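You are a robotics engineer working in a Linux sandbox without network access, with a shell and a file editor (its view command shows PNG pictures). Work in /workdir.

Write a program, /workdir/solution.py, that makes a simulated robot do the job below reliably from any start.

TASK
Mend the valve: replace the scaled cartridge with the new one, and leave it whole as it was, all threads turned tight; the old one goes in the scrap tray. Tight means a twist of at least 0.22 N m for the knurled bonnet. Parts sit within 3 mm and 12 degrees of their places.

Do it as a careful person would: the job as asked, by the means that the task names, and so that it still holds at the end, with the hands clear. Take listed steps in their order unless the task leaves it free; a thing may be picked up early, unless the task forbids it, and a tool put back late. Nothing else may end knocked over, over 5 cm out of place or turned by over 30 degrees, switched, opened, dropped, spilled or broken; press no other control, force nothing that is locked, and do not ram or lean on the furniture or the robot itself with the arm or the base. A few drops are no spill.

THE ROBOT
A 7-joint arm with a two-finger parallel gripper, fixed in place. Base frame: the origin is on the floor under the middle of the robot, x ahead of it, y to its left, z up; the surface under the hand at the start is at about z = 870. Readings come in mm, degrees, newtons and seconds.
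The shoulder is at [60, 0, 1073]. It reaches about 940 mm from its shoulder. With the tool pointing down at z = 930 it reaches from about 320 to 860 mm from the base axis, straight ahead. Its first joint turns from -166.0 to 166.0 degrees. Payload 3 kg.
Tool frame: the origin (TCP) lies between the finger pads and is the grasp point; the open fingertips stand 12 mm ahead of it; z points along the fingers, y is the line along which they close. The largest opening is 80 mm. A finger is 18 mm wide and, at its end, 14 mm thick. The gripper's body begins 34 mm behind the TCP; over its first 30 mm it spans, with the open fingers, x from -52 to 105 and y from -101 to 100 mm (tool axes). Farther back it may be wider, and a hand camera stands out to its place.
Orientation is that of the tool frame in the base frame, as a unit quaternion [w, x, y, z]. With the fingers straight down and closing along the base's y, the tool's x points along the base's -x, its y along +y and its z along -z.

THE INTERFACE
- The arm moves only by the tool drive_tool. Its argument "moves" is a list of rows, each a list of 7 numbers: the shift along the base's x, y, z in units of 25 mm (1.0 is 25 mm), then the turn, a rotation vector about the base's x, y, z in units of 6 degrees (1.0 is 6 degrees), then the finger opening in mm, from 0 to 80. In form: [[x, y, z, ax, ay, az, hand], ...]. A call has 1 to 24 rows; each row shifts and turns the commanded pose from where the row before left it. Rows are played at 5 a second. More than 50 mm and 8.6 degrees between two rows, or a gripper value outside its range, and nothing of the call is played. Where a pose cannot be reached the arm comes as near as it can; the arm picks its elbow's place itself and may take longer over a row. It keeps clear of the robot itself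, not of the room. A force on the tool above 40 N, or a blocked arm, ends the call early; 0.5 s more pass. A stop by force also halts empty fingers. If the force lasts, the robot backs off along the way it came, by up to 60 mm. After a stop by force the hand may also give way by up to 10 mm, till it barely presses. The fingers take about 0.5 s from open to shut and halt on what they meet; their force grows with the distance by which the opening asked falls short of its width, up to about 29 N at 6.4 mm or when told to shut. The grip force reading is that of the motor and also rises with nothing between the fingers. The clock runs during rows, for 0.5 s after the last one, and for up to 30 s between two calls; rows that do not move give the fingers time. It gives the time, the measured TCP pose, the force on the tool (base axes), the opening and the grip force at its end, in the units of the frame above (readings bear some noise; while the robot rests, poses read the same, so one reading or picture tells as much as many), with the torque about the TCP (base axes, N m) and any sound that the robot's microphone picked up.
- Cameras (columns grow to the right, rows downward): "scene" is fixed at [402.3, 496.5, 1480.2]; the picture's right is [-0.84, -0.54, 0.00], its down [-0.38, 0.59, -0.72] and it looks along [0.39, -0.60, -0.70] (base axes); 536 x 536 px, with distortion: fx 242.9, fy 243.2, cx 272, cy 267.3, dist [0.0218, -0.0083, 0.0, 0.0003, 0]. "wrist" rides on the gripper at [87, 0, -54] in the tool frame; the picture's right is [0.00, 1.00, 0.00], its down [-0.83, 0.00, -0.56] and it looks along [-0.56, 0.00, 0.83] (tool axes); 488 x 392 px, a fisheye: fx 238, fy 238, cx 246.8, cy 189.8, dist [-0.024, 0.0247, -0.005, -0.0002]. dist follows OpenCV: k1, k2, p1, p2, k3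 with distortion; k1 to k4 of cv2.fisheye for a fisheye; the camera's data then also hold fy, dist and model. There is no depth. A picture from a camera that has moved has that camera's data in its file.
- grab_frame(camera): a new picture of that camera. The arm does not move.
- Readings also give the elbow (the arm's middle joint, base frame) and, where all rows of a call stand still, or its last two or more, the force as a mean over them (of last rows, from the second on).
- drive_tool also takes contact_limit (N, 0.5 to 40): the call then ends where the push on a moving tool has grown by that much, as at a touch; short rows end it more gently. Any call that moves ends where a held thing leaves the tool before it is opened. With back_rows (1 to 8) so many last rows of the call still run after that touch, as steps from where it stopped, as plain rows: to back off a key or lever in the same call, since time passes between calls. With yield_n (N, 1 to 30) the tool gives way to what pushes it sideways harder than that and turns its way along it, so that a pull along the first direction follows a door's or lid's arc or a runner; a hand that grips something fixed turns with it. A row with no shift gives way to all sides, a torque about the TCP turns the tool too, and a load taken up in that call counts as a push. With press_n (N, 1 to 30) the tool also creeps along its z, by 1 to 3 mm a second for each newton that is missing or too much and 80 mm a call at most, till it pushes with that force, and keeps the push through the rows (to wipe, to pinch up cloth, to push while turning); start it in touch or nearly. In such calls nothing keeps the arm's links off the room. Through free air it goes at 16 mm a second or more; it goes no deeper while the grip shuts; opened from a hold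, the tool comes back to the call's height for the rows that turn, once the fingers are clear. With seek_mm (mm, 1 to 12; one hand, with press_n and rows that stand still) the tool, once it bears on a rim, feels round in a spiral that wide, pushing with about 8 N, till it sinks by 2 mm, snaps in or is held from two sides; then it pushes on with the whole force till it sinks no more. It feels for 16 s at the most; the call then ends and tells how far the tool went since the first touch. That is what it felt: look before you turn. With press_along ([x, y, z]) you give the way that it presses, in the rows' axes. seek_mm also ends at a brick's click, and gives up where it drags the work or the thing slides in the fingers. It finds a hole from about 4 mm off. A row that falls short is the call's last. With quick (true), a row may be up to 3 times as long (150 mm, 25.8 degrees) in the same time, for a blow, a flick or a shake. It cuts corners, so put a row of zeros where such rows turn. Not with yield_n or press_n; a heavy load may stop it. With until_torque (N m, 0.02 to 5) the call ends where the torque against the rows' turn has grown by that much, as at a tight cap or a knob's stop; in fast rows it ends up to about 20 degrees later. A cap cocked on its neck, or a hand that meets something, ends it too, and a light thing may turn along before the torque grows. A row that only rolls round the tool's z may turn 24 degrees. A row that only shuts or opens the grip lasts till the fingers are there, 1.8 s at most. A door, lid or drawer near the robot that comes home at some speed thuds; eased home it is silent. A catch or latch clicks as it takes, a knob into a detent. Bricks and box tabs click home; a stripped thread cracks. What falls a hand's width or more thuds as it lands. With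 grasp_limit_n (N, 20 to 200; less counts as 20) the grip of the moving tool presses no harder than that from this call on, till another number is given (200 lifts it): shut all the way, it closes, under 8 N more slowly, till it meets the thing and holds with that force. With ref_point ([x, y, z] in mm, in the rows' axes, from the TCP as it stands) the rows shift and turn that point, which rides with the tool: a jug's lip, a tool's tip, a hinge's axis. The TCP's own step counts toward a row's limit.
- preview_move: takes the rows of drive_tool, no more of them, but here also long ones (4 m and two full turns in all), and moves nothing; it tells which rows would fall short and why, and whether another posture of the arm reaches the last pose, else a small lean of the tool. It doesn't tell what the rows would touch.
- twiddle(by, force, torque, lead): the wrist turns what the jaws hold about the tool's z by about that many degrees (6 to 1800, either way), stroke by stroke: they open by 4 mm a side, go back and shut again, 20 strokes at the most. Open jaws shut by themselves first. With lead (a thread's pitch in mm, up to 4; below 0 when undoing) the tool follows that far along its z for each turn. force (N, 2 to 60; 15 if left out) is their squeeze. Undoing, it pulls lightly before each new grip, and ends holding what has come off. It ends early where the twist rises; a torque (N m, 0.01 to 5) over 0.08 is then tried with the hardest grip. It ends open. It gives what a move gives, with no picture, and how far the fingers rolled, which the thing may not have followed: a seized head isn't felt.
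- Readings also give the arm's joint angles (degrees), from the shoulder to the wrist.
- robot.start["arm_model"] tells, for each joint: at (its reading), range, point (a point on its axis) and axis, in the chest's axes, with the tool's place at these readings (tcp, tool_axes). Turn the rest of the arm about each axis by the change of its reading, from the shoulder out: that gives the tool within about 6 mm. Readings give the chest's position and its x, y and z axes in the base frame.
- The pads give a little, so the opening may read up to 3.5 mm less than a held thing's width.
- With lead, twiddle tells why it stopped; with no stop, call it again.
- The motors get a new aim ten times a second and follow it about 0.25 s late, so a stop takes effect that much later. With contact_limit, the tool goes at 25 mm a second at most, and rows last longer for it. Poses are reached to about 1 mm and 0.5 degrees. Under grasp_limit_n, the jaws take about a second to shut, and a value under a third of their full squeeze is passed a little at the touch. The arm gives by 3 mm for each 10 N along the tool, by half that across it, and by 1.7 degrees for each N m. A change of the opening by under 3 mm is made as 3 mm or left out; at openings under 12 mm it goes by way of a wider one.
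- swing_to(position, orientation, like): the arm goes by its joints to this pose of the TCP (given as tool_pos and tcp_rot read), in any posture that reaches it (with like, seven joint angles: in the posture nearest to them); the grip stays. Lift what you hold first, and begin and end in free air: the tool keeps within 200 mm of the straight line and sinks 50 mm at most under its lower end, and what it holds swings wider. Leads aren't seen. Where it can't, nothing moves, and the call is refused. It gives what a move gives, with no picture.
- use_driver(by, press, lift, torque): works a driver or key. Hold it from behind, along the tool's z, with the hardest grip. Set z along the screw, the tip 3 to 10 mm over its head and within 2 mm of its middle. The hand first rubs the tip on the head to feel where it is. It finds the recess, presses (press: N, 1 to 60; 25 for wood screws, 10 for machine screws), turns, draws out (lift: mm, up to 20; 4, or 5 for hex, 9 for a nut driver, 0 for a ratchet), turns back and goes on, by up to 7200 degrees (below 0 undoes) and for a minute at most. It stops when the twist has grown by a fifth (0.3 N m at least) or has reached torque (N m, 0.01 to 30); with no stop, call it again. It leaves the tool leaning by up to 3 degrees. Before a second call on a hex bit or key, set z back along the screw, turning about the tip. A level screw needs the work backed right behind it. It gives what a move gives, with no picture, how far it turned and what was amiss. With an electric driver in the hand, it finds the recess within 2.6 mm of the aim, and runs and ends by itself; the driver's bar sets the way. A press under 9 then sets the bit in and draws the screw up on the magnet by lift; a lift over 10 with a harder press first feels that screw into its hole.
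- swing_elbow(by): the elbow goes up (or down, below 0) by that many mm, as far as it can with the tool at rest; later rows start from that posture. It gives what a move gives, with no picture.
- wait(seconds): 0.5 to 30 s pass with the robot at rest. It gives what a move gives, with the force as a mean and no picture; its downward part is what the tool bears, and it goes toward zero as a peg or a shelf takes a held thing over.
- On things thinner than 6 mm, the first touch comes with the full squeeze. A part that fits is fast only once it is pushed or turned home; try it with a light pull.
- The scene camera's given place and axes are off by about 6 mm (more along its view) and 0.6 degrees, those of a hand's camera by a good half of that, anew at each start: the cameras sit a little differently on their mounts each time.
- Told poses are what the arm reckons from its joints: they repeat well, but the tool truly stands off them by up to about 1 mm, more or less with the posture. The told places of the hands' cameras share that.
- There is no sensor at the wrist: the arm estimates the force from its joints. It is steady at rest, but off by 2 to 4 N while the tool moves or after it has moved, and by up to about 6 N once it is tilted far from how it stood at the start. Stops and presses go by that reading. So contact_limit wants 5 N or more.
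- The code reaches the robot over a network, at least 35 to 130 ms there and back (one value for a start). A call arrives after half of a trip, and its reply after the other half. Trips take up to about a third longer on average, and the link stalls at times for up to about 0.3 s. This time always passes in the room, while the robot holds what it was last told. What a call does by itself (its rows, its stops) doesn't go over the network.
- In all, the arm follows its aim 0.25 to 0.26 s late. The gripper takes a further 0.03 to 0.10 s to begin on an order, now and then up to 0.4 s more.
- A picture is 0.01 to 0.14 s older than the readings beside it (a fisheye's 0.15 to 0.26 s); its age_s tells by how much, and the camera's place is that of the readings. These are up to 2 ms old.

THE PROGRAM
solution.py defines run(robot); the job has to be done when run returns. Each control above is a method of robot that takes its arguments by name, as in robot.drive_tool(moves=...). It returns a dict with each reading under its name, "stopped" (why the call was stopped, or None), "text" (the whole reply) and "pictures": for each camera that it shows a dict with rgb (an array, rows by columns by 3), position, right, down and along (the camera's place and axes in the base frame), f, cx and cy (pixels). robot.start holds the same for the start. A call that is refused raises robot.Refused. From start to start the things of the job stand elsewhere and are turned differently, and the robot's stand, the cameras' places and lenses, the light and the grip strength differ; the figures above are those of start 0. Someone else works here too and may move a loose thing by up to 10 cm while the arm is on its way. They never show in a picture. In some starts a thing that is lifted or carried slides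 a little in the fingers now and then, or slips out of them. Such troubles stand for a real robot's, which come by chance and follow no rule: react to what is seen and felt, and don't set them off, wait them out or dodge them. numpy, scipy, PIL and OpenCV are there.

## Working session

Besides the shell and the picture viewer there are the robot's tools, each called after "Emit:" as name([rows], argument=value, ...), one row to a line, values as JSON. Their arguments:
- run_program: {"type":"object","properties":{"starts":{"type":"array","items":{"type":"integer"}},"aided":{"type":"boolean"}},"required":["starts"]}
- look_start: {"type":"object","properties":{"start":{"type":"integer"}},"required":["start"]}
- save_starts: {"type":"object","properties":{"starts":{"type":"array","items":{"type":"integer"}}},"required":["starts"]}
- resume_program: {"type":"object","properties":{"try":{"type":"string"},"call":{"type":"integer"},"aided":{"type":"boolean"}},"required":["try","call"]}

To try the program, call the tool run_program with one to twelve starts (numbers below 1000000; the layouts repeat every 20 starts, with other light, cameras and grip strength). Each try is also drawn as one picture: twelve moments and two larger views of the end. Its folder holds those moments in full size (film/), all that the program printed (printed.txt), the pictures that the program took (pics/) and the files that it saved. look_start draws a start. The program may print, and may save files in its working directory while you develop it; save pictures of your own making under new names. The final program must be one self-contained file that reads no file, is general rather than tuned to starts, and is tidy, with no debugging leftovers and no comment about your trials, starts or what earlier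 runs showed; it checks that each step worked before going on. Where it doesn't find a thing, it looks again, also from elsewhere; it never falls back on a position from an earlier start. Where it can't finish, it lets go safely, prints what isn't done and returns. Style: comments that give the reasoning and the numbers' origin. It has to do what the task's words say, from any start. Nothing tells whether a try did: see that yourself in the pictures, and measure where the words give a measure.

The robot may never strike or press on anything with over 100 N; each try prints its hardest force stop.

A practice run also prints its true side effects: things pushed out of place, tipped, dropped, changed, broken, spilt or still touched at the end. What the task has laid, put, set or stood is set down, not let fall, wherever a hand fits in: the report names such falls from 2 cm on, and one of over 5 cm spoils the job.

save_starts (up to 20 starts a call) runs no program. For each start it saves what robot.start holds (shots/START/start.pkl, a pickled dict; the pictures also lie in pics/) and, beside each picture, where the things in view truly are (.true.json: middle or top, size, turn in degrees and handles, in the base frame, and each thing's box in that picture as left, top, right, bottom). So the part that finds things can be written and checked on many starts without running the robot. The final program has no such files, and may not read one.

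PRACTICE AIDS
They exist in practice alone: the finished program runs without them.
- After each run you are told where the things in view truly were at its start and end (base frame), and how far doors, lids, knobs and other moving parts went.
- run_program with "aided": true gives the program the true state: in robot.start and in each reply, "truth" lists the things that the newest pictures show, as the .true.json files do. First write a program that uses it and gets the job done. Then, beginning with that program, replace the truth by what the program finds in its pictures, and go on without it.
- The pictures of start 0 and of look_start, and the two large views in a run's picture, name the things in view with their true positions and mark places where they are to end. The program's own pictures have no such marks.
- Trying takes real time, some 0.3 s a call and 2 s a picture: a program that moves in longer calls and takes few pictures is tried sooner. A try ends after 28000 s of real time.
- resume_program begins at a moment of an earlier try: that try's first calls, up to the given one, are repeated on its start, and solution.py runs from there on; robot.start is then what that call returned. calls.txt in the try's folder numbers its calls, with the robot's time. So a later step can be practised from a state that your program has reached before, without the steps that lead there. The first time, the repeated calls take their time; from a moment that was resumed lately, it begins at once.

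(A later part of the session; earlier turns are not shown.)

View /tmp/routes.png

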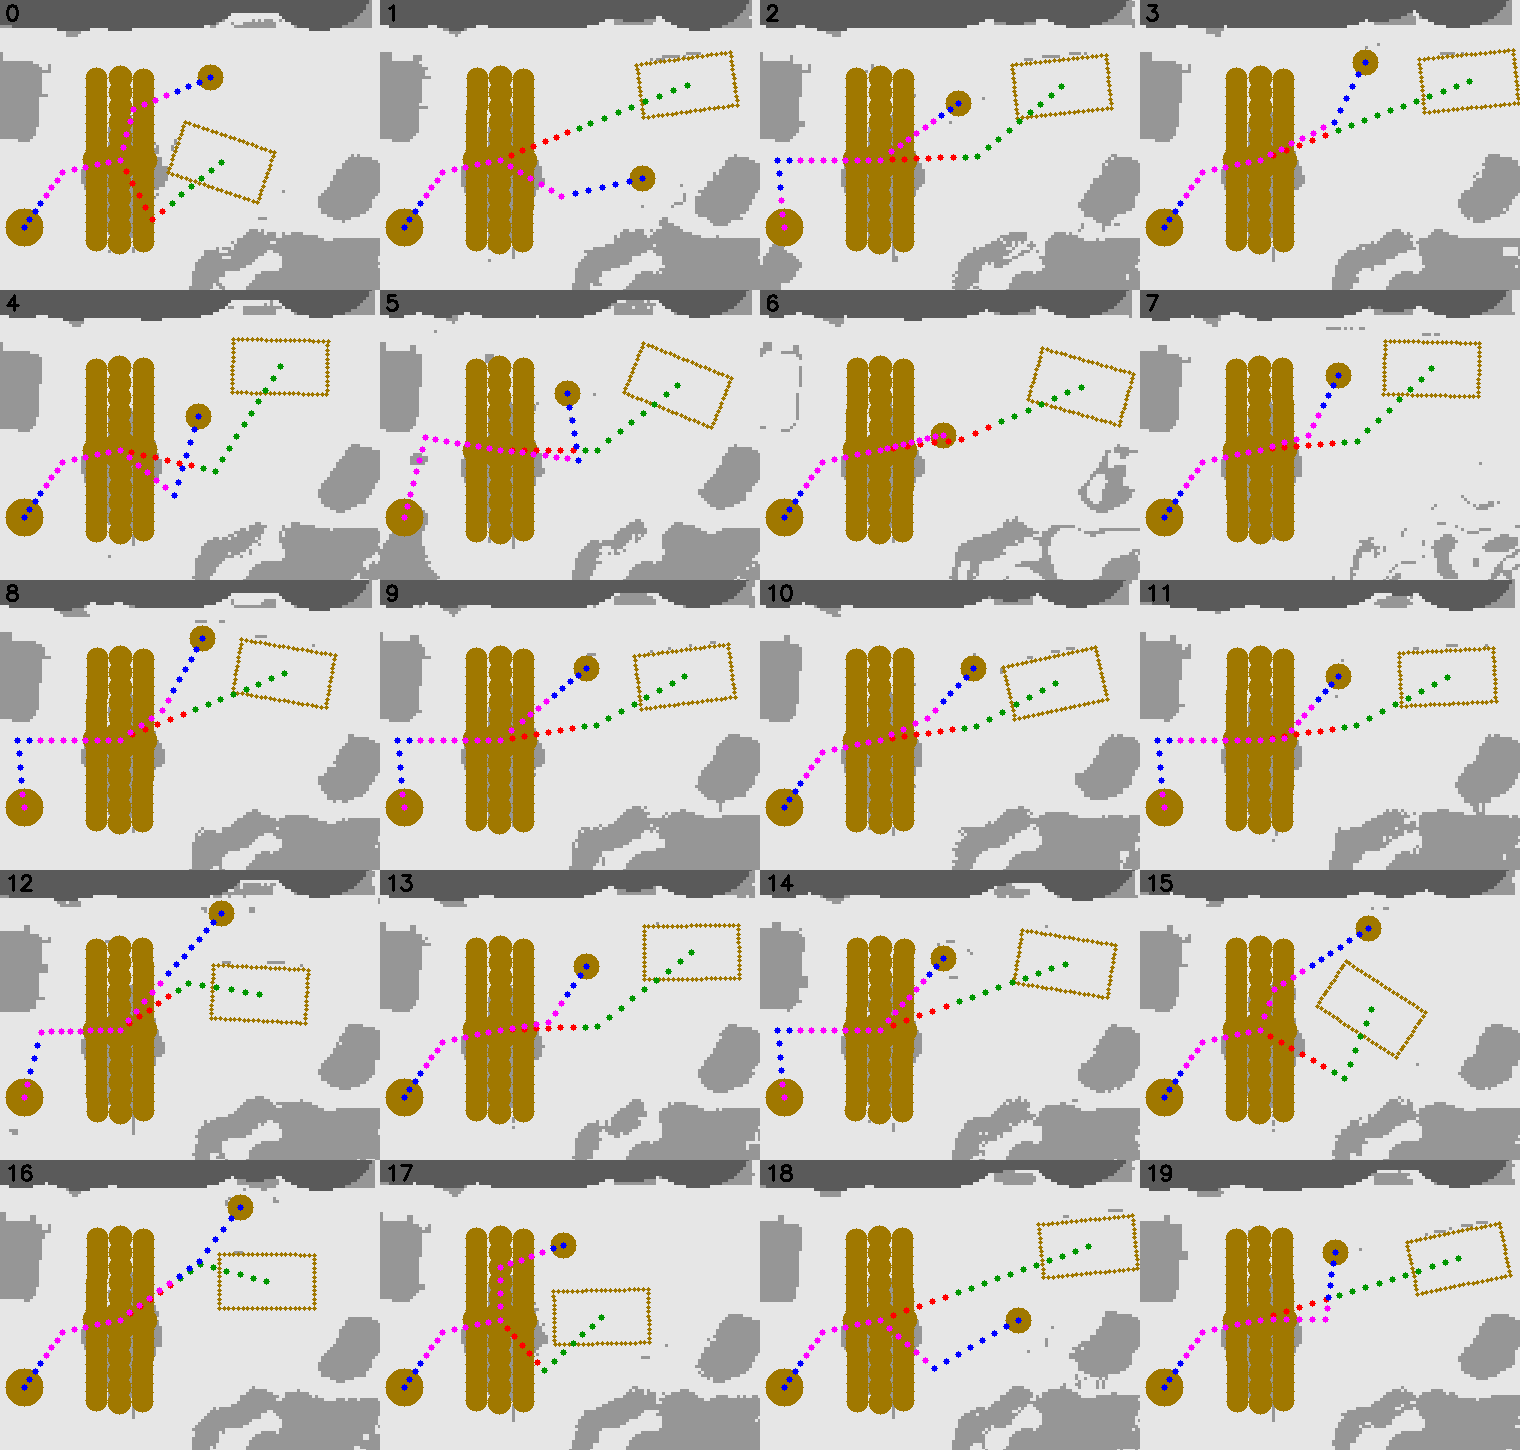

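```bash
cd /workdir; ls; cat mk.sh; wc -l src/*.py; cat src/c_job.py
```

```text
__pycache__
a.png
aided.py
b.png
body.py
cand.py
exp1.py
fallen.pkl
final_v1.py
final_v2.py
final_v3.py
final_v4.py
final_v5.py
final_v6.py
g0.pkl
g1.pkl
g1.py
g2.py
g3.py
geo.py
handv.py
jobs.pkl
layouts.pkl
lg.sh
lib.py
m_scene0.png
m_scene1.png
m_wrist0.png
m_wrist1.png
mc_new.pkl
mc_old.pkl
mk.sh
mont.py
mounts.pkl
o0.txt
o1.txt
pics
rec.py
rl.sh
runs
shots
sm.sh
solution.py
src
src_v1
src_v2
src_v3
src_v4
src_v5
src_v6
src_v7
src_v8
start0
t1.py
t10.py
t11.py
t12.py
t13.py
t14.py
t15.py
t16.py
t17.py
t18.py
t19.py
t2.py
t20.py
t21.py
t22.py
t23.py
t24.py
t25.py
t26.py
t27.py
t28.py
t29.py
t3.py
t30.py
t31.py
t32.py
t33.py
t34.py
t35.py
t36.py
t37.py
t4.py
t40.py
t41.py
t42.out
t42.py
t43.py
t44.py
t45.py
t46.py
t47.py
t48.py
t49.py
t5.py
t50.py
t51.py
t52.py
t6.py
t7.py
t8.py
t9.py
tab.py
trayitems.pkl
#!/bin/sh
# mk.sh [final | drop keys...]
cd /workdir
if [ "$1" = final ]; then cat src/a_vision.py src/b_arm.py src/c_job.py > solution.py; else cat src/a_vision.py src/b_arm.py src/c_job.py src/z_dev.py > solution.py; echo "DROPS = '$*'.split()" >> solution.py; fi
python3 -c "import solution"
  586 src/a_vision.py
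  170 src/b_arm.py
  870 src/c_job.py
  160 src/z_dev.py
 1786 total


# --------------------------------------------------------------------- job

LOOK_HEIGHT = BENCH + 190   # the fingertips clear even a cartridge stuck on the rim
TALL = BENCH + 258          # just over the lamp, the tallest thing in reach
# Tool places and headings from which the camera takes in the whole work area.
SURVEYS = (((520, 120), 0), ((500, 330), 20), ((500, -120), -10), ((560, 220), 90), ((440, 100), 0))
SURVEY_HEIGHT = BENCH + 350
OVERVIEWS = ((-40, -130), (-40, 190), (-40, 0))     # tool places, from the valve
STEM_GRIP = 55.5        # TCP over a cartridge's foot: the fingertips 1.5 mm over its shoulder
BONNET_GRIP = 19.0      # TCP over the bonnet's foot: the fingertips stay off the valve's body
BONNET_WIDTH = 2 * BONNET.radius
BONNET_OPENING = 66.0
# Tilted further at a part on the bench, the camera or the wrist would touch it.
LEAST_TILT, MOST_TILT = -33, 42
TILTS = (0, 10, -10, 18, -18, 26, -26, LEAST_TILT, MOST_TILT)
ROOMY = 250             # a hand pose that is more awkward than this is a tight fit
CLEARANCE = 14.0        # under a carried part, which may slide down in the jaws by 10 mm
SHORT_FALL = 45.0       # the task allows for 50 mm
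TUMBLE = 60.0           # a falling part may tumble on by its own length
STROKE = 215.0          # of the wrist, well inside its range
DRAG = 0.35             # the valve stands loose on the bench, and spins at about this twist
PRESS = 4.5             # aimed this much lower, the hand bears on a thing with some 12 N
# 0.22 N m is asked for; half as much again covers the reading's error.
TIGHT = 0.33
NUDGE = 2.0             # once seated, the twist grows by 0.1 N m over this angle
SNUG = 10.0             # so the bonnet is tight about this far past the thread's whole turns
# Offsets (x, y and turn) at which a part is offered to the valve until it goes on.
# The first comes twice, as each try measures the grip anew; the others span the aim's error.
OFFERS = ((0, 0, 0), (0, 0, 0), (1.3, 0, 0), (-1.3, 0, 0), (0, 1.3, 0), (0, -1.3, 0), (0, 0, 5), (0, 0, -5))
ATTEMPTS = 8            # at each step of the job: a part may slip several times over
LONGEST_ROLL = 44.0     # fingertips that start 6 mm behind a lying part's crest run off it after this

# `doubt` ranks a grasp against others, in the unit of Job.awkwardness.
Grasp = namedtuple("Grasp", "tool opening width doubt", defaults=[0])
Held = namedtuple("Held", "part grip")      # `grip`: the part's pose in the tool frame


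def footings(grip):
    """The ways to put down a part held so: the hand's tilt, the lean at which
    the part comes to rest (0 or 90), and by how much it has yet to settle."""
    for tilt in range(MOST_TILT, LEAST_TILT, -6):
        lean = (hand((0, 0, 0), 0, tilt) @ grip).lean
        for rest in (0, 90):
            if abs(lean - rest) <= SETTLES:
                yield tilt, rest, abs(lean - rest)


def suits_tray(grip):
    """Whether a cartridge held so can be put into the tray: upright, or lying if it is held
    by its ends or by the very fingertips. Across a lying one, the jaws are wider than the tray."""
    return abs(grip.axes[1, 2]) > 0.8 or grip.at[2] > 14 or any(rest == 0 for _, rest, _ in footings(grip))


def stem_grasps(pose, turns=range(0, 360, 90)):
    """Ways to take an upright cartridge by its stem; by default, by the flats."""
    for tilt in (0, 10, -10, 18, -18, 26, -26):
        # Tilted, a corner of each fingertip dips by half the finger's width.
        dip = FINGER_WIDTH / 2 * np.sin(np.radians(abs(tilt)))
        for turn in turns:
            yield Grasp(hand(pose @ (0, 0, STEM_GRIP + dip), pose.yaw + turn, tilt), 30, STEM_WIDTH)


def loose_grasps(part, pose):
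    """Ways to take a part in any pose, where it does not matter how it is keyed:
    across its body, by its stem if it stands, or by its ends if it lies."""
    if pose.lean < 8 and part is not BONNET:
        yield from stem_grasps(pose.shifted(z=1.5), range(0, 360, 15))
    along, width = bearing(pose.axes[:, 2]), 2 * part.radius
    if abs(pose.lean - 90) > 82:
        holds = [(heading, part.hold, width, 0) for heading in range(0, 360, 15)]
    else:
        holds = [(along + turn, part.hold, width, 0) for turn in (0, 180)]
        # Fingertips that stay 3 mm over the tray's rim still reach to within 12 degrees
        # of the widest of a cartridge that lies in there, which friction makes up for.
        x, y, z = middle(part, pose)
        if TRAY_RIM - 2 < z < TRAY_RIM + 15:
            yield from (Grasp(hand((x, y, TRAY_RIM + 15), along + turn), width + 16, width, 30) for turn in (0, 180))
    if abs(pose.lean - 90) < 10:
        holds += [(along + turn, part.length / 2, part.length, 0) for turn in (90, 270)]
        # Jaws that come askew turn a lying cartridge into line as they shut.
        holds += [(along + turn + skew, part.hold - 8, width, skew)
                  for turn in (0, 180) for skew in (-30, -15, 15, 30) if part is not BONNET]
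    for heading, height, width, skew in holds:
        span = (width + FINGER_WIDTH * np.sin(np.radians(abs(skew)))) / np.cos(np.radians(skew))
        # The fingertips reach up to 15 mm below the TCP.
        for lift in (19, 23):
            at = pose @ (0, 0, height)
            at[2] = max(at[2], hull(part, pose)[:, 2].min() + lift)
            for tilt in TILTS:
                for play in (16, 9):
                    doubt = abs(skew) + (lift - 19) / 2 + 2 * (16 - play)
                    yield Grasp(hand(at, heading, tilt), span + play, width, doubt)


class Job:
    def __init__(self, robot):
        self.robot = robot
        self.arm = Arm(robot)
        self.mount = Pose()     # where the camera truly sits, in its told frame
        self.valve = None       # as last seen
        self.axis = None        # the valve's pose for turning the bonnet
        self.valve_top = CARTRIDGE_SEAT + STEM_TOP
        self.tray = None
        self.clutter = None
        self.overviews = []     # (tool place, view) of the untouched bench
        self.seen = {}          # part -> its last known pose off the valve
        self.held = None
        self.hindered = []      # tool poses that the fingers could not sink to
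        self.unscrewed = 0.0    # the bonnet's angle from its seat
        self.parked_yaw = 0.0   # of the bonnet on the bench; on its seat it had the valve's
        self.scrapped = False   # whether the old cartridge has been set down in the tray

    # ---- getting about

    def obstacles(self, but=None):
        """The known things as upright columns: rows of x, y, radius and top."""
        x, y, top = (self.valve @ VALVE_COLUMNS[:, [0, 1, 3]]).T
        columns = [np.c_[x, y, VALVE_COLUMNS[:, 2], top], (*self.valve.at[:2], 26, self.valve_top)]
        if self.tray:
            columns.append(np.insert(tray_rim(self.tray, 2), 2, 3, axis=1))
        for part, pose in self.seen.items():
            if part is not but:
                columns.append((*middle(part, pose)[:2], part.radius + 10 * (pose.lean > 45),
                                hull(part, pose)[:, 2].max()))
        return np.vstack(columns)

    def awkwardness(self, tool, opening, but=None, load=np.zeros((0, 3))):
        """A cost for a tool pose; infinite if the hand, or the points of its
        load, do not fit in there. Its unit is one degree of tilt."""
        points = tool @ hand_points(opening)
        if points[:, 2].min() < BENCH + 1.5 or strain(tool) > SWING:
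            return np.inf
        x, y, radius, top = self.obstacles(but).T
        both = np.vstack([points, load])
        beside = np.hypot(both[:, :1] - x, both[:, 1:2] - y) - radius
        gaps = np.maximum(beside, both[:, 2:] - top).min(0)
        # Poses are good to about 2 mm. A tighter fit is a last resort, and never
        # one with the tray's thin rim.
        if np.any(gaps < np.where(radius > 10, -3, 2.5)):
            return np.inf
        squeeze = max(0, 15 - gaps.min()) + 100 * (5.5 - gaps.min()) * (gaps.min() < 2.5)
        # Clutter is of unknown height: the lower the hand is over it, the worse.
        # Only the fingers may go as low as the stone samples' 16 mm.
        over = points[self.clutter.under(points)]
        if np.any((over[:, 2] < BENCH + 20) & (np.linalg.norm(over - tool.at, axis=1) > 70)):
            return np.inf
        risk = 15 * len(over) / len(points) + BENCH + 70 - over[:, 2].min(initial=BENCH + 70)
        risk += 200 * np.sum(self.clutter.under(points, tall=True))
        stretch = max(0, apart(tool @ (0, 0, -210), (0, 0)) - 790)      # of the arm, out to its wrist
        return (180 - tool.lean) + squeeze + risk + stretch + strain(tool) / 30

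    def best_reachable(self, options, what):
        """From (cost, tool poses, option), the cheapest option at which the arm
        can come down to all those poses."""
        for cost, tools, option in sorted(options, key=lambda one: one[0])[:100]:
            if np.isfinite(cost) and all(self.arm.reaches(tool.at_height(LOOK_HEIGHT), tool) for tool in tools):
                return option
        raise NoRoom(f"there is no room for the hand to {what}")

    def clear_height(self, tool):
        """The TCP's height at which the hand may pass a tool pose. A part is
        carried no higher than need be, so that it cannot fall far."""
        points = tool @ hand_points(self.arm.reading["grip_width"])
        over_tall = tool.at[2] + TALL - points[self.clutter.under(points, tall=True), 2].min(initial=np.inf)
        if not self.held:
            return max(tool.at[2], LOOK_HEIGHT, over_tall)
        points = np.vstack([points, hull(self.held.part, tool @ self.held.grip)])
        x, y, radius, top = self.obstacles().T
        near = np.hypot(points[:, :1] - x, points[:, 1:2] - y) < radius + 20
        # The tray may have been moved anywhere, and the cloth is 60 mm high.
        ground = np.maximum(np.max(near * top, 1), np.where(self.clutter.under(points), BENCH + 60, TRAY_RIM))
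        return max(tool.at[2] + np.max(ground + CLEARANCE - points[:, 2]), over_tall)

    def way_over(self, start, end):
        """Tool poses between two, at heights that clear everything on the bench."""
        way = between(start, end, 20 if self.held else 36, 7.5)
        # Go up one step early and down one late, and never dip in between.
        heights = ndimage.maximum_filter1d([self.clear_height(pose) for pose in way], 3)
        heights = np.minimum(np.maximum.accumulate(heights), np.maximum.accumulate(heights[::-1])[::-1])
        return [pose.at_height(height) for pose, height in zip(way, heights)]

    def travel(self, tool):
        """Go to a tool pose by a way that clears everything on the bench."""
        step = 25 if self.held else 45
        way = self.way_over(self.arm.pose, tool)
        if abs(way[0].at[2] - self.arm.pose.at[2]) > 3:
            self.arm.goto(way[0], step=step)
        self.arm.goto(*way[1:], step=step)
        if abs(way[-1].at[2] - tool.at[2]) > 3:
            self.arm.goto(tool, step=step)

    def carry(self, tool):
        """Travel with the held part, by a way that is not high near the tray or the
        bench's edge: the hand could hardly get it back from there. It may take one bend."""
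        start = self.arm.pose
        # Towards the edge it may roll, and so get twice as far as it tumbles.
        to_edge = self.clutter.distances(self.clutter.floor) / 2

        def cost(bend):
            way = self.way_over(start, bend) + self.way_over(bend, tool)
            feet = np.array([(pose @ self.held.grip).at for pose in way])
            outside = np.maximum(abs(self.tray.inverse() @ feet)[:, :2] - np.array(TRAY_SIZE) / 2, 0)
            off = np.minimum(np.linalg.norm(outside, axis=1), to_edge[self.clutter.cells(feet)])
            # Each step counts for more when it is high, and for far more in those places.
            high = np.maximum((feet[:, 2] - TRAY_FLOOR) / SHORT_FALL - 1, 0)
            return np.sum(1 + high * (1 + 10 * np.maximum(1 - off / TUMBLE, 0)))

        bends = [tool] + [Pose(start.at + spin(z=bearing(tool.at - start.at) + turn) @ (distance, 0, 0), tool.axes)
                          for turn, distance in grid(range(-60, 61, 10), range(90, 151, 20))]
        bends = [bend.at_height(self.clear_height(bend)) for bend in bends]
        bend = self.best_reachable([(cost(bend), [bend], bend) for bend in bends], f"carry the {self.held.part.name}")
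        if apart(bend.at, tool.at) > 1:
            self.travel(bend)
        self.travel(tool)

    # ---- looking

    def picture(self):
        return self.robot.grab_frame(camera="wrist")["pictures"]["wrist"]

    def look(self):
        view = View(self.picture(), self.mount)
        for finger in finger_points(self.arm.reading["grip_width"]):
            view.hide(self.arm.pose @ finger)
        return view

    def look_at(self, place, headings=range(0, 360, 15)):
        """A view from almost straight above a place, at the handiest heading."""
        tools = [hand(within_reach(place, LOOK_HEIGHT), heading) @ Pose((-40, 0, 0)) for heading in headings]
        now = heading_of(self.arm.pose)
        self.travel(min(tools, key=lambda tool: self.awkwardness(tool, 0) + abs(heading_of(tool) - now) / 30))
        return self.look()

    def go_high(self, place, heading=0):
        """Go to where the camera has a wide view."""
        if self.arm.pose.at[2] < SURVEY_HEIGHT - 30:
            self.arm.goto(self.arm.pose.at_height(SURVEY_HEIGHT - 30))
        self.arm.goto(hand(within_reach(place, SURVEY_HEIGHT), heading))

    def survey_for(self, finder, name):
        """Look for something from one place after another."""
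        for place, heading in SURVEYS:
            self.go_high(place, heading)
            found = finder(self.look())
< truncated lines 364-666 >
...np.minimum(after, 500))
                options.append((cost - merit, tools, tool))
        self.set_down(self.best_reachable(options, f"put the {part.name} down"))

    def stand_up(self, part):
        """Find a loose part, and stand it on the bench if it is not; returns its pose.

        The hand turns it by a quarter at a time: it is taken with the camera's
        side low and put down with that side high.
        """
        for _ in range(6):
            pose = self.locate(part)
            if pose.lean < 1 and pose.at[2] < BENCH + 3:
                return Pose(pose.at)
            pose = self.roll_out(part, pose)

            def left_to_turn(grasp):
                return 3 * min((rest + unsettled for _, rest, unsettled in footings(grasp.tool.inverse() @ pose)),
                               default=np.inf)

            self.pick(part, pose, self.handiest(part, loose_grasps(part, pose), left_to_turn))
            self.park()
        raise Mishap(f"the {part.name} could not be stood up")

    def bring_over_valve(self, yaw):
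        """Carry the held part over the valve, turned by `yaw` from it, and measure
        both in one picture, so that the camera's and the arm's errors drop out."""
        for _ in range(3):
            self.carry(self.tool_for(self.valve.at_height(self.valve_top + CLEARANCE) @ Pose(axes=spin(z=yaw))))
            view = self.look()
            self.check_grip(view)
            view.hide(hull(self.held.part, self.held_pose()))
            found = fit(VALVE, self.valve, [view], (1, 1, 0, 0, 0, 0.2))
            if found.support > 0.35:
                self.valve = found.pose
                return
            self.look_at_valve()
        raise Mishap("the valve does not show clearly")

    def feed(self, goal, entry, slack):
        """Lower the held part on to the valve until it is within `slack` of `goal`.

        `entry` is the height at which its foot could first touch. If it is
        held up on the way, it is lifted and offered again.
        """
        for x, y, turn in OFFERS:
            target = goal.shifted(x, y) @ Pose(axes=spin(z=turn))
            self.arm.settle(self.tool_for(target.at_height(entry + 4)), self.held.grip.at)
            self.arm.feel_down(self.tool_for(target).at[2] - 7)
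            if self.held_pose().at[2] < goal.at[2] + slack:
                return
            self.arm.rise(entry + 4 - self.held_pose().at[2], rest=1)
            self.check_grip(self.look())
        raise Mishap(f"the {self.held.part.name} does not go on to the valve")

    # ---- the bonnet's thread

    def bonnet_pose(self):
        return self.axis.at_height(BONNET_SEAT + PITCH * np.clip(self.unscrewed, 0, THREAD) / 360)

    def take_bonnet_on_valve(self, heading):
        pose = self.bonnet_pose()
        grasp = Grasp(hand(pose @ (0, 0, BONNET_GRIP), heading), BONNET_OPENING, BONNET_WIDTH)
        self.arm.open(grasp.opening)
        self.travel(grasp.tool.at_height(LOOK_HEIGHT))
        self.close_on(BONNET, pose, grasp)
        self.held = None    # it is gripped, but the valve still bears it

    def regrip(self, heading):
        """Take the bonnet anew at a heading, at the height its thread has brought it to."""
        self.arm.open(BONNET_OPENING)
        self.arm.roll(heading - heading_of(self.arm.pose))
        self.arm.rise(self.bonnet_pose().at[2] + BONNET_GRIP - self.arm.pose.at[2])
        self.arm.grip(BONNET_WIDTH)

    def across_pipes(self):
        """The handier of the two headings at which the camera sees both pipes."""
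        easy = easy_heading(self.valve.at)
        return easy + wrap(2 * (self.valve.yaw + 90 - easy)) / 2

    def loosen(self):
        """Break the gripped bonnet free, and see that the valve stays behind."""
        for press in (PRESS, 2 * PRESS, 3 * PRESS):
            # The twist is gone after some 15 degrees; a little more without
            # pressing shows whether it is.
            self.arm.rise(-press)
            self.arm.roll(24, step=2)
            self.arm.rise(press)
            self.arm.roll(12, step=4, rest=1)
            valve = find_valve(self.look())
            if not valve:
                raise Mishap("the valve does not show clearly")
            spun = wrap(valve.yaw - self.valve.yaw)
            if spun < 6:
                self.unscrewed = 36 - spun
                return
            self.arm.roll(-spun, step=4)
        raise Mishap("the valve turns along with the bonnet")

    def pull_off(self):
        """Try the gripped bonnet with a pull. It weighs 1.5 N and the valve over 13 N."""
        unloaded = self.arm.load()
        self.arm.rise(5.5, step=2)
        if self.arm.load() < unloaded - 6:
            self.arm.rise(-5.5, step=2)
            return False
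        self.held = Held(BONNET, Pose((0, 0, BONNET_GRIP), DOWN))
        return True

    def unscrew(self):
        """Turn the bonnet off, stroke by stroke; ends holding it."""
        self.take_bonnet_on_valve(self.across_pipes() - 36)
        if self.unscrewed < 30:
            self.loosen()
        # A bonnet that is let go at the thread's end catches there: it can be
        # pulled off, but turning it further drags the valve round. So the pull
        # comes first, and the last stroke runs well past that end.
        at_end = self.unscrewed >= THREAD
        for _ in range(14):
            if at_end and self.pull_off():
                return
            self.regrip(easy_heading(self.valve.at) - STROKE / 2)
            left = max(THREAD + 105 - self.unscrewed, 120)
            stroke = left / np.ceil(left / STROKE)
            if stroke == left:
                self.arm.rise(1.5)
            turned = self.arm.roll(stroke, until_torque=DRAG)
            self.unscrewed += turned
            at_end = stroke == left or turned < stroke - 10
        raise Mishap("the bonnet does not come off")

    def start_thread(self):
        """Fetch the bonnet and set it on its thread; ends with the open jaws round it."""
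        pose = self.stand_up(BONNET) @ Pose(axes=spin(z=self.parked_yaw))
        self.pick(BONNET, pose, self.handiest(BONNET, loose_grasps(BONNET, pose)))
        yaw = self.held_pose().yaw + self.across_pipes() - heading_of(self.arm.pose) - self.valve.yaw
        self.unscrewed = THREAD
        self.bring_over_valve(yaw)
        # The thread takes wherever the bonnet is let go. From this angle, it ends turned as it was.
        if strain(self.tool_for(self.valve @ Pose(axes=spin(z=SNUG)))) < SWING:
            yaw = SNUG
        # The thread's first turn holds it up 3 mm, until the jaws let go; the neck's rim would by 9.
        self.feed(self.valve.at_height(self.bonnet_pose().at[2] + 3) @ Pose(axes=spin(z=yaw)), self.valve_top, 3.5)
        self.arm.open(BONNET_OPENING)
        self.held = None
        self.arm.settle(hand(self.bonnet_pose() @ (0, 0, BONNET_GRIP), heading_of(self.arm.pose)))

    def tighten(self):
        """One stroke of small steps, until the twist rises; ends open.
        Returns the twist that the jaws were last putting on the bonnet."""
        self.arm.rise(-PRESS)
        twists = []
        while len(twists) * NUDGE < STROKE:
            self.arm.play([(0, 0, -PITCH * NUDGE / 360, 0, 0, -NUDGE)])
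            self.unscrewed = max(self.unscrewed - NUDGE, 0)
            twists.append(self.arm.reading["moment"][2])
            # The wrist's own friction, 0.15 N m at the most, is in the reading.
            idle = min(np.median(twists[:-6]), 0.15) if len(twists) > 12 else 0.15
            if len(twists) >= 3 and np.mean(twists[-3:]) - idle > TIGHT:
                break
        # The reading's error changes with each move but holds at rest, so
        # its fall as the jaws open is the true twist.
        self.arm.open(BONNET_OPENING)
        return twists[-1] - self.arm.reading["moment"][2]

    def screw_down(self):
        """Run the bonnet down its thread and tighten it; returns the twist."""
        first = easy_heading(self.valve.at) + STROKE / 2
        # Fast strokes stop 70 degrees short of the seat: met at speed, it
        # would spin the valve. For the same reason they end at any drag.
        drags = 0
        while self.unscrewed > 75 and drags < 2:
            self.regrip(first)
            left = self.unscrewed - 70
            stroke = left / np.ceil(left / STROKE)
            self.arm.rise(-PITCH * stroke / 360)
            turned = -self.arm.roll(-stroke, until_torque=DRAG)
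            self.unscrewed -= turned
            drags = drags + 1 if turned < min(stroke - 10, 40) else 0
        for _ in range(9):
            self.regrip(first)
            twist = self.tighten()
            if twist > TIGHT:
                self.retreat()
                return twist
        raise Mishap("the bonnet does not get tight")

    # ---- the steps of the job; each can be begun again after a mishap

    def take_off_bonnet(self):
        view = self.look_at_valve()
        if height_on_valve(view, self.valve, BONNET, BONNET_SEAT) is None:
            self.stand_up(BONNET)
        else:
            self.unscrew()
            in_hand = self.valve.yaw + self.unscrewed - heading_of(self.arm.pose)
            self.park()
            self.parked_yaw = in_hand + heading_of(self.arm.pose)
        if not cartridge_in(self.look_at_valve(), self.valve):
            raise Mishap("the bonnet is still on")

    def is_home(self, part, view):
        """Whether this cartridge is in the valve, and all the way down."""
        if cartridge_in(view, self.valve) is not part:
            return False
        height = height_on_valve(view, self.valve, part, CARTRIDGE_SEAT)
        return height is not None and abs(height) < 4

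    def lay_in_tray(self):
        for _ in range(3):
            options = [(cost, [tool], tool) for cost, tool, _ in self.placings(self.tray.at)]
            tool = self.best_reachable(options, "reach into the tray")
            self.carry(tool.shifted(z=TRAY_RIM + CLEARANCE - TRAY_FLOOR))
            view = self.look()
            view.hide(hull(OLD, self.held_pose()))
            if tray_is_at(view, self.tray) or self.look_at_tray() < 8:
                return self.set_down(tool)
        raise Mishap("the tray does not stay in its place")

    def scrap_old_cartridge(self):
        if NEW in self.seen:    # the way to the tray leads past it
            self.locate(NEW)
        self.look_at_tray()
        if self.is_home(OLD, self.look_at_valve()):
            pose = self.valve.at_height(CARTRIDGE_SEAT)
            self.valve_top = NECK_TOP
            grasp = self.handiest(OLD, stem_grasps(pose), lambda g: abs(heading_of(g.tool) - self.across_pipes()) / 10)
            self.arm.open(grasp.opening)
            self.travel(grasp.tool.at_height(LOOK_HEIGHT))
            self.close_on(OLD, pose, grasp)
            self.arm.rise(NECK_TOP + CLEARANCE - CARTRIDGE_SEAT)
        else:
            pose = self.locate(OLD)
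            # If it only fell into the tray, it has yet to be set down properly.
            if self.scrapped and self.in_tray(OLD, pose):
                return
            pose = self.roll_out(OLD, pose)

            def detour(grasp):
                """With a grasp that does not suit the tray, it has to be put down and taken anew."""
                return 0 if suits_tray(grasp.tool.inverse() @ pose) else 200

            self.pick(OLD, pose, self.handiest(OLD, loose_grasps(OLD, pose), detour))
        self.lay_in_tray()
        self.scrapped = True
        self.look_at_tray()
        if not self.in_tray(OLD, self.locate(OLD)):
            raise Mishap("the old cartridge is not in the tray")

    def fit_new_cartridge(self):
        view = self.look_at_valve()
        if cartridge_in(view, self.valve) is OLD:
            raise Mishap("the old cartridge is still in the valve")
        if not self.is_home(NEW, view):
            pose = self.stand_up(NEW)
            keyed = find_key(self.look_at(pose.at), pose)
            if not keyed:
                raise Mishap("the new cartridge's mark does not show")

            def at_valve(grasp):
                return self.awkwardness(self.valve.at_height(LOOK_HEIGHT) @ keyed.inverse() @ grasp.tool, 30)

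            self.pick(NEW, keyed, self.handiest(NEW, stem_grasps(keyed), at_valve))
            self.bring_over_valve(0)
            # If the lug missed the slot, it would stay over 20 mm too high.
            self.feed(self.valve.at_height(CARTRIDGE_SEAT), NECK_TOP, 11)
            self.let_go()
            if not self.is_home(NEW, self.look_at_valve()):
                raise Mishap("the new cartridge is not home")
        self.valve_top = CARTRIDGE_SEAT + STEM_TOP

    def put_on_bonnet(self):
        if height_on_valve(self.look_at_valve(), self.valve, BONNET, BONNET_SEAT) is None:
            self.start_thread()
        else:
            self.take_bonnet_on_valve(self.across_pipes())
        twist = self.screw_down()
        height = height_on_valve(self.look_at_valve(), self.valve, BONNET, BONNET_SEAT)
        if height is None or height > 2:
            raise Mishap("the bonnet is not down")
        print(f"The bonnet is tight, at {twist:.2f} N m.")

    def recover(self):
        """Put down what the hand holds, and take the hand clear."""
        for left in reversed(range(4)):
            with suppress(Mishap, self.robot.Refused):
                if self.held and self.arm.gripped:
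                    if left:
                        return self.park()
                    self.arm.feel_down(BENCH + 20, step=3)      # whatever lies below must do
                self.arm.open(min(self.arm.reading["grip_width"] + 14, 80))
                return self.retreat()

    def attempt(self, step):
        """Do a step, beginning it again after each mishap. False if it never works."""
        for _ in range(ATTEMPTS):
            try:
                step()
                return True
            except (Mishap, self.robot.Refused) as mishap:
                print(f"Trouble: {mishap}.")
                self.recover()
        return False


def run(robot):
    job = Job(robot)
    undone = {job.get_bearings: "find the valve and the tray",
              job.take_off_bonnet: "take the bonnet off",
              job.scrap_old_cartridge: "set the old cartridge down in the tray",
              job.fit_new_cartridge: "fit the new cartridge",
              job.put_on_bonnet: "screw the bonnet on tight"}
    # An old cartridge that fell where the other parts keep the hand from it
    # does not hold up the repair: it gets another turn once they are gone.
    for step in [*undone, job.scrap_old_cartridge]:
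        if step in undone and job.attempt(step):
            del undone[step]
        elif step != job.scrap_old_cartridge:
            break
    with suppress(Mishap, robot.Refused):
        job.go_high(job.arm.pose.at)    # leave the hand well clear
    print("Not done: " + "; ".join(undone.values()) + "." if undone else "The valve is mended.")
```

```bash
cd /workdir; sed -n 240,545p src/c_job.py
```

```text
        self.arm.goto(hand(within_reach(place, SURVEY_HEIGHT), heading))

    def survey_for(self, finder, name):
        """Look for something from one place after another."""
        for place, heading in SURVEYS:
            self.go_high(place, heading)
            found = finder(self.look())
            if found:
                return found
        raise Mishap(f"the {name} was not found")

    def get_bearings(self):
        """Find the valve, find on it how the camera sits on its mount, and note
        how the bench looks before anything is touched."""
        self.valve = self.survey_for(find_valve, "valve")
        places = self.valve.at[:2] + np.array(OVERVIEWS)
        wide, close = [], []
        for place in places:
            self.go_high(place)
            wide.append(self.picture())
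        for turn in (-45, 35, 115):
            tool = hand(self.valve.at_height(LOOK_HEIGHT).at, easy_heading(self.valve.at) + turn)
            self.arm.goto(tool.at_height(self.arm.pose.at[2]), tool)
            close.append(self.picture())
        found = calibrate(wide[-1:] + close, self.valve)
        if found.support < 0.45:
            raise Mishap("the valve does not show clearly")
        self.valve = self.axis = found.pose
        self.mount = found.correction
        views = [View(picture, self.mount) for picture in wide]
        self.overviews = list(zip(places, views))
        self.clutter = Clutter(views[-1], self.valve.at)
        self.tray = find_tray(views[1]) or self.survey_for(find_tray, "tray")
        for place in islice(leads(NEW, views, views, self.valve.at), 1):
            self.seen[NEW] = Pose(place).at_height(BENCH)

    def look_at_valve(self):
        """Measure the valve afresh, from across its pipes; returns the view."""
        for _ in range(3):
            before = self.valve
            view = self.look_at(before.at, (before.yaw - 90, before.yaw + 90))
            self.valve = find_valve(view) or self.survey_for(find_valve, "valve")
            # The jaws drag the loose valve to where it is believed to be, so
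            # following each look's error would make it creep.
            if apart(self.valve.at, self.axis.at) > 4:
                self.axis = self.valve
            if apart(self.valve.at, before.at) < 10 and apart(self.arm.pose.at, self.valve.at) < 60:
                return view
        raise Mishap("the valve does not show clearly")

    def look_at_tray(self):
        """Measure the tray afresh, from across it; returns how far it has moved."""
        first = self.tray
        for _ in range(3):
            before = self.tray
            view = self.look_at(before.at, (before.yaw - 90, before.yaw + 90))
            self.tray = find_tray(view) or self.survey_for(find_tray, "tray")
            if apart(self.tray.at, before.at) < 25:
                return apart(self.tray.at, first.at)
        raise Mishap("the tray does not show clearly")

    def in_tray(self, part, pose):
        x, y, _ = self.tray.inverse() @ middle(part, pose)
        return abs(x) < TRAY_SIZE[0] / 2 - 12 and abs(y) < TRAY_SIZE[1] / 2 - 12

    def examine(self, part, place):
        """The pose of a part that rests near a place in any way, or None."""
        if self.clutter.under(place[None], tall=True):
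            return None     # the fingers would strike what stands there
        # As the hand turns over the place, the camera circles it. This high up,
        # the gripper's body passes over the tallest things on the bench.
        views = []
        for turn in (-126, -42, 42, 126):
            self.travel(hand(within_reach(place, LOOK_HEIGHT + 35), easy_heading(place) + turn))
            views.append(self.look())
        # The valve's neck has much the outline of a part: only what is on it counts.
        pose = find_fallen(views, part, place, NECK_TOP if apart(place, self.valve.at) < 40 else BENCH + 8)
        return pose and at_rest(part, pose, TRAY_FLOOR if self.in_tray(part, pose) else BENCH)

    def sightings(self, part):
        """Try to find a loose part: where it was last, then wherever the bench
        has changed. Yields a pose or None for each try."""
        last = self.seen.pop(part, None)
        if last:
            place = middle(part, last)
            yield find_standing(self.look_at(place), part, place) if last.lean < 1 else self.examine(part, place)
        views = []
        for place, _ in self.overviews:
            self.go_high(place)
            views.append(self.look())
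            for other, pose in self.seen.items():
                views[-1].hide(hull(other._replace(radius=other.radius + 4), pose))
        places = islice(leads(part, views, [view for _, view in self.overviews], self.valve.at), 4)
        # The valve has changed in any case, so it comes last.
        for place in sorted(places, key=lambda place: apart(place, self.valve.at) < 40):
            yield self.examine(part, place)

    def locate(self, part):
        for pose in filter(None, self.sightings(part)):
            self.seen[part] = pose
            return pose
        raise Mishap(f"the {part.name} was not found")

    def check_grip(self, view):
        """Measure how the held part sits in the jaws: it may have slid or swung
        in the plane of the pads."""
        part, grip = self.held
        tool = self.arm.pose
        # The fingers hide a cartridge's top. Without its O-ring in the fit, that
        # would pass for the foot of one that has slid down.
        drums = [part.body, *(part.marks if part is BONNET else [O_RING])]
        fits = []
        for starts in (grid([0], [0, 4, 8], [0]), grid([-4, 0, 4], [0, 6], [-10, 0, 10])):
            fits += [fit(drums, tool @ Pose((x, 0, z), spin(y=tilt)) @ grip, [view],
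                         (3, 0.5, 3, 0.5, 4, 0), tool, (6, 4, 2, 2)) for x, z, tilt in starts]
            # Of fits that are about as good, the one that swung least is the likeliest.
            found = max(fits, key=lambda one: one.support - 0.015 * ((tool @ grip).inverse() @ one.pose).lean)
            if found.support > 0.5:
                break
        if found.support > 0.4:
            self.held = Held(part, tool.inverse() @ found.pose)

    # ---- handling

    def handiest(self, part, grasps, further=lambda grasp: 0):
        """The best of some grasps; `further` adds the cost of what is to follow."""
        def cost(grasp):
            failures = sum(apart(tool.at, grasp.tool.at) < 15 and abs(tool.axes[:, 1] @ grasp.tool.axes[:, 1]) > 0.95
                           for tool in self.hindered)
            return self.awkwardness(grasp.tool, grasp.opening, part) + further(grasp) + grasp.doubt + 150 * failures

        return self.best_reachable([(cost(grasp), [grasp.tool], grasp) for grasp in grasps], f"take the {part.name}")

    def close_on(self, part, pose, grasp):
        """From just over a part, sink round it and shut the jaws."""
        top = hull(part, pose)[:, 2].max()
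        self.arm.settle(grasp.tool.at_height(top + 18))
        self.arm.feel_down(grasp.tool.at[2], step=4)
        if self.arm.pose.at[2] > grasp.tool.at[2] + 2.5:
            # If a finger has landed on something low, the upper 10 mm of a standing bonnet will do.
            if part is not BONNET or pose.lean > 8 or self.arm.pose.at[2] > top + 1:
                self.hindered.append(grasp.tool)
                raise Mishap(f"the fingers met something at the {part.name}")
            self.arm.rise(2, rest=1)
        self.arm.grip(grasp.width)
        # The jaws have turned the part square to them, and drawn it to their middle.
        grip = self.arm.pose.inverse() @ pose
        axis = grip.axes[:, 2]
        square = unit(axis * ((0, 1, 0) if abs(axis[1]) > 0.8 else (1, 0, 1)))
        grip = Pose(axes=spin(*np.degrees(np.cross(axis, square)))) @ grip
        self.held = Held(part, grip.shifted(y=-(grip @ (0, 0, part.length / 2))[1]))

    def pick(self, part, pose, grasp):
        """Take a loose part, after a last look in case it was moved."""
        self.arm.open(grasp.opening)
        self.travel(grasp.tool.shifted(z=55))
        found = fit([part.body], pose, [self.look()], (3, 3, 0.5, 0, 0, 0), reaches=(7, 4, 2))
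        if found.support < 0.3 or apart(found.pose.at, pose.at) > 3:
            raise Mishap(f"the {part.name} has moved")
        self.close_on(part, pose, grasp)
        del self.seen[part]
        self.arm.rise(8, rest=1)
        self.check_grip(self.look())

    def has_room(self, part, pose):
        return any(self.awkwardness(grasp.tool, grasp.opening, part) < ROOMY for grasp in loose_grasps(part, pose))

    def way_to_room(self, part, pose, way):
        """How far a lying part has to go one way until the hand has room for it,
        with up to 20 mm to spare. Infinite if something stops it before that."""
        x, y, radius, _ = self.obstacles(part).T
        roomy = []
        for distance in range(10, 111, 10):
            there = pose.shifted(*distance * way)
            points = hull(part, there)
            # It may graze what it lay against. It may also run on by itself, so
            # the bench's edge has to be 60 mm further off.
            if len(roomy) == 3 or np.min(np.hypot(points[:, :1] - x, points[:, 1:2] - y) - radius) < -4 \
                    or self.clutter.floor[self.clutter.cells(points + 60 * way)].any():
                break
            if self.has_room(part, there):
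                roomy.append(distance)
        return max(roomy, default=np.inf)

    def roll(self, part, pose):
        """Roll a lying part towards more room, under the tips of the shut fingers."""
        across = unit(np.cross(pose.axes[:, 2], (0, 0, 1)))
        options = []
        for way in (across, -across):
            distance = self.way_to_room(part, pose, way)
            stroke = way * min(distance, LONGEST_ROLL)
            touch = middle(part, pose) + (0, 0, part.radius - 1) - 6 * way
            for heading, tilt in grid(range(0, 360, 15), TILTS):
                # Tilted, the fingertips touch with their lower edge.
                tool = hand(touch, heading, tilt) @ Pose((np.sign(tilt) * FINGER_WIDTH / 2, 0, -12))
                ends = [tool, tool.shifted(*stroke).shifted(z=-PRESS)]
                cost = 4 * distance + sum(self.awkwardness(end, 0, part) for end in ends)
                options.append((cost, ends, (tool, stroke)))
        tool, stroke = self.best_reachable(options, f"roll the {part.name}")
        self.arm.open(0)
        self.travel(tool.shifted(z=18))
        self.arm.settle(tool.shifted(z=10))
        self.arm.feel_down(tool.at[2] - 3)
        self.arm.rise(-PRESS)
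        self.arm.play([(*stroke / 10, 0, 0, 0)] * 10, contact_limit=20)
        # It rolls half as far as the fingers go, but slides along once its lug is down.
        self.seen[part] = pose.shifted(*0.75 * stroke)
        self.retreat()

    def roll_out(self, part, pose):
        """Get a part that lies in a corner out to where the hand has room, as
        far as that can be done; returns its pose then."""
        for _ in range(6):
            # Not in the tray: that is light, and would be dragged along.
            if abs(pose.lean - 90) > 10 or self.in_tray(part, pose) or self.has_room(part, pose):
                break
            try:
                self.roll(part, pose)
            except NoRoom:
                break
            pose = self.locate(part)
        return pose

    def held_pose(self):
        return self.arm.pose @ self.held.grip

    def tool_for(self, pose):
        """The tool pose that puts the held part at a pose."""
        return pose @ self.held.grip.inverse()

    def placings(self, at):
        """Ways to put the held part down at a place: the cost of each, the tool
        pose, and the lean at which the part comes to rest."""
        part, grip = self.held
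        now = heading_of(self.arm.pose)
        for tilt, rest, unsettled in footings(grip):
            for heading in range(0, 360, 15):
                tool = hand((0, 0, 0), heading, tilt)
                points = hull(part, tool @ grip)
                shift = at - (*(tool @ grip @ (0, 0, part.length / 2))[:2], points[:, 2].min())
                tool = tool.shifted(*shift)
                cost = self.awkwardness(tool, self.arm.gripped + 12, part, points + shift)
                if np.isfinite(cost):
                    yield cost + 3 * unsettled + abs(heading_of(tool) - now) / 30, tool, rest

    def let_go(self):
        # The jaws open further for a stem, so that they do not catch its corners.
        self.arm.open(self.arm.gripped + (12 if self.arm.gripped > 20 else 22))
        self.retreat()

    def retreat(self):
        """Take the open hand up and set it straight."""
        self.held = None
        height = max(self.arm.pose.at[2], LOOK_HEIGHT)
        with suppress(Mishap):      # while it is tilted, the arm may not reach that high
            self.arm.goto(self.arm.pose.at_height(height), step=25)
        straight = hand(self.arm.pose.at, heading_of(self.arm.pose))
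        self.arm.goto(straight, straight.at_height(height))

    def set_down(self, tool):
        """Put the held part down and let go, unless it lands on something else."""
        try:
            self.travel(tool.shifted(z=18))
            self.arm.feel_down(tool.at[2] - 10, step=2)
            # It may have slid down in the jaws by 10 mm.
            if not -8 < self.arm.pose.at[2] - tool.at[2] < 13:
                raise Mishap(f"the {self.held.part.name} found no level footing")
        except Mishap:
            if self.arm.gripped:    # no slip, so something is in the way there
                self.clutter.mark(tool.at, 20)
            raise
        part, pose = self.held.part, tool @ self.held.grip
        self.seen[part] = at_rest(part, pose, hull(part, pose)[:, 2].min())
        self.let_go()

    def bare_places(self):
        """Places on bare bench and their merit, the best first: with room all round,
        near the valve, out of the way to the tray and in easy reach."""
        places = self.clutter.places.reshape(-1, 3)
        # A part that is laid down may roll, so it stays further off the bench's edge.
        room = np.minimum(self.clutter.distances(self.clutter.map),
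                          self.clutter.distances(self.clutter.floor) - 25).ravel()
        for x, y, radius, _ in self.obstacles(self.held.part):
            room = np.minimum(room, apart(places.T, (x, y)) - radius)
        to_valve, to_tray, reach = (apart(places.T, to) for to in (self.valve.at, self.tray.at, (0, 0)))
        merit = np.minimum(room, 80) - 0.2 * to_valve + 0.1 * np.minimum(to_tray, 350) - np.maximum(reach - 750, 0)
        merit[(room < 35) | (to_valve > 330) | (reach < 380) | (reach > 800)] = -np.inf
        while np.isfinite(merit.max()):
            place = places[np.argmax(merit)]
            yield place, merit.max()
            merit[apart(places.T, place) < 35] = -np.inf

    def park(self):
        """Put the held part on bare bench: upright if the grip allows that, or
        else lying so that it can be stood up next."""
        part, grip = self.held
        options = []
        for place, merit in self.bare_places():
            if sum(cost < -merit for cost, _, _ in options) > 20:   # it could not beat these
                break
            for cost, tool, rest in self.placings(place):
                tools = [tool]
                if rest:
                    # The next grasp needs much room, also if the part rolls a little.
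                    pose = tool @ grip
                    tools.append(hand(pose @ (0, 0, part.hold), bearing(pose.axes[:, 2]) + 180, LEAST_TILT)
```

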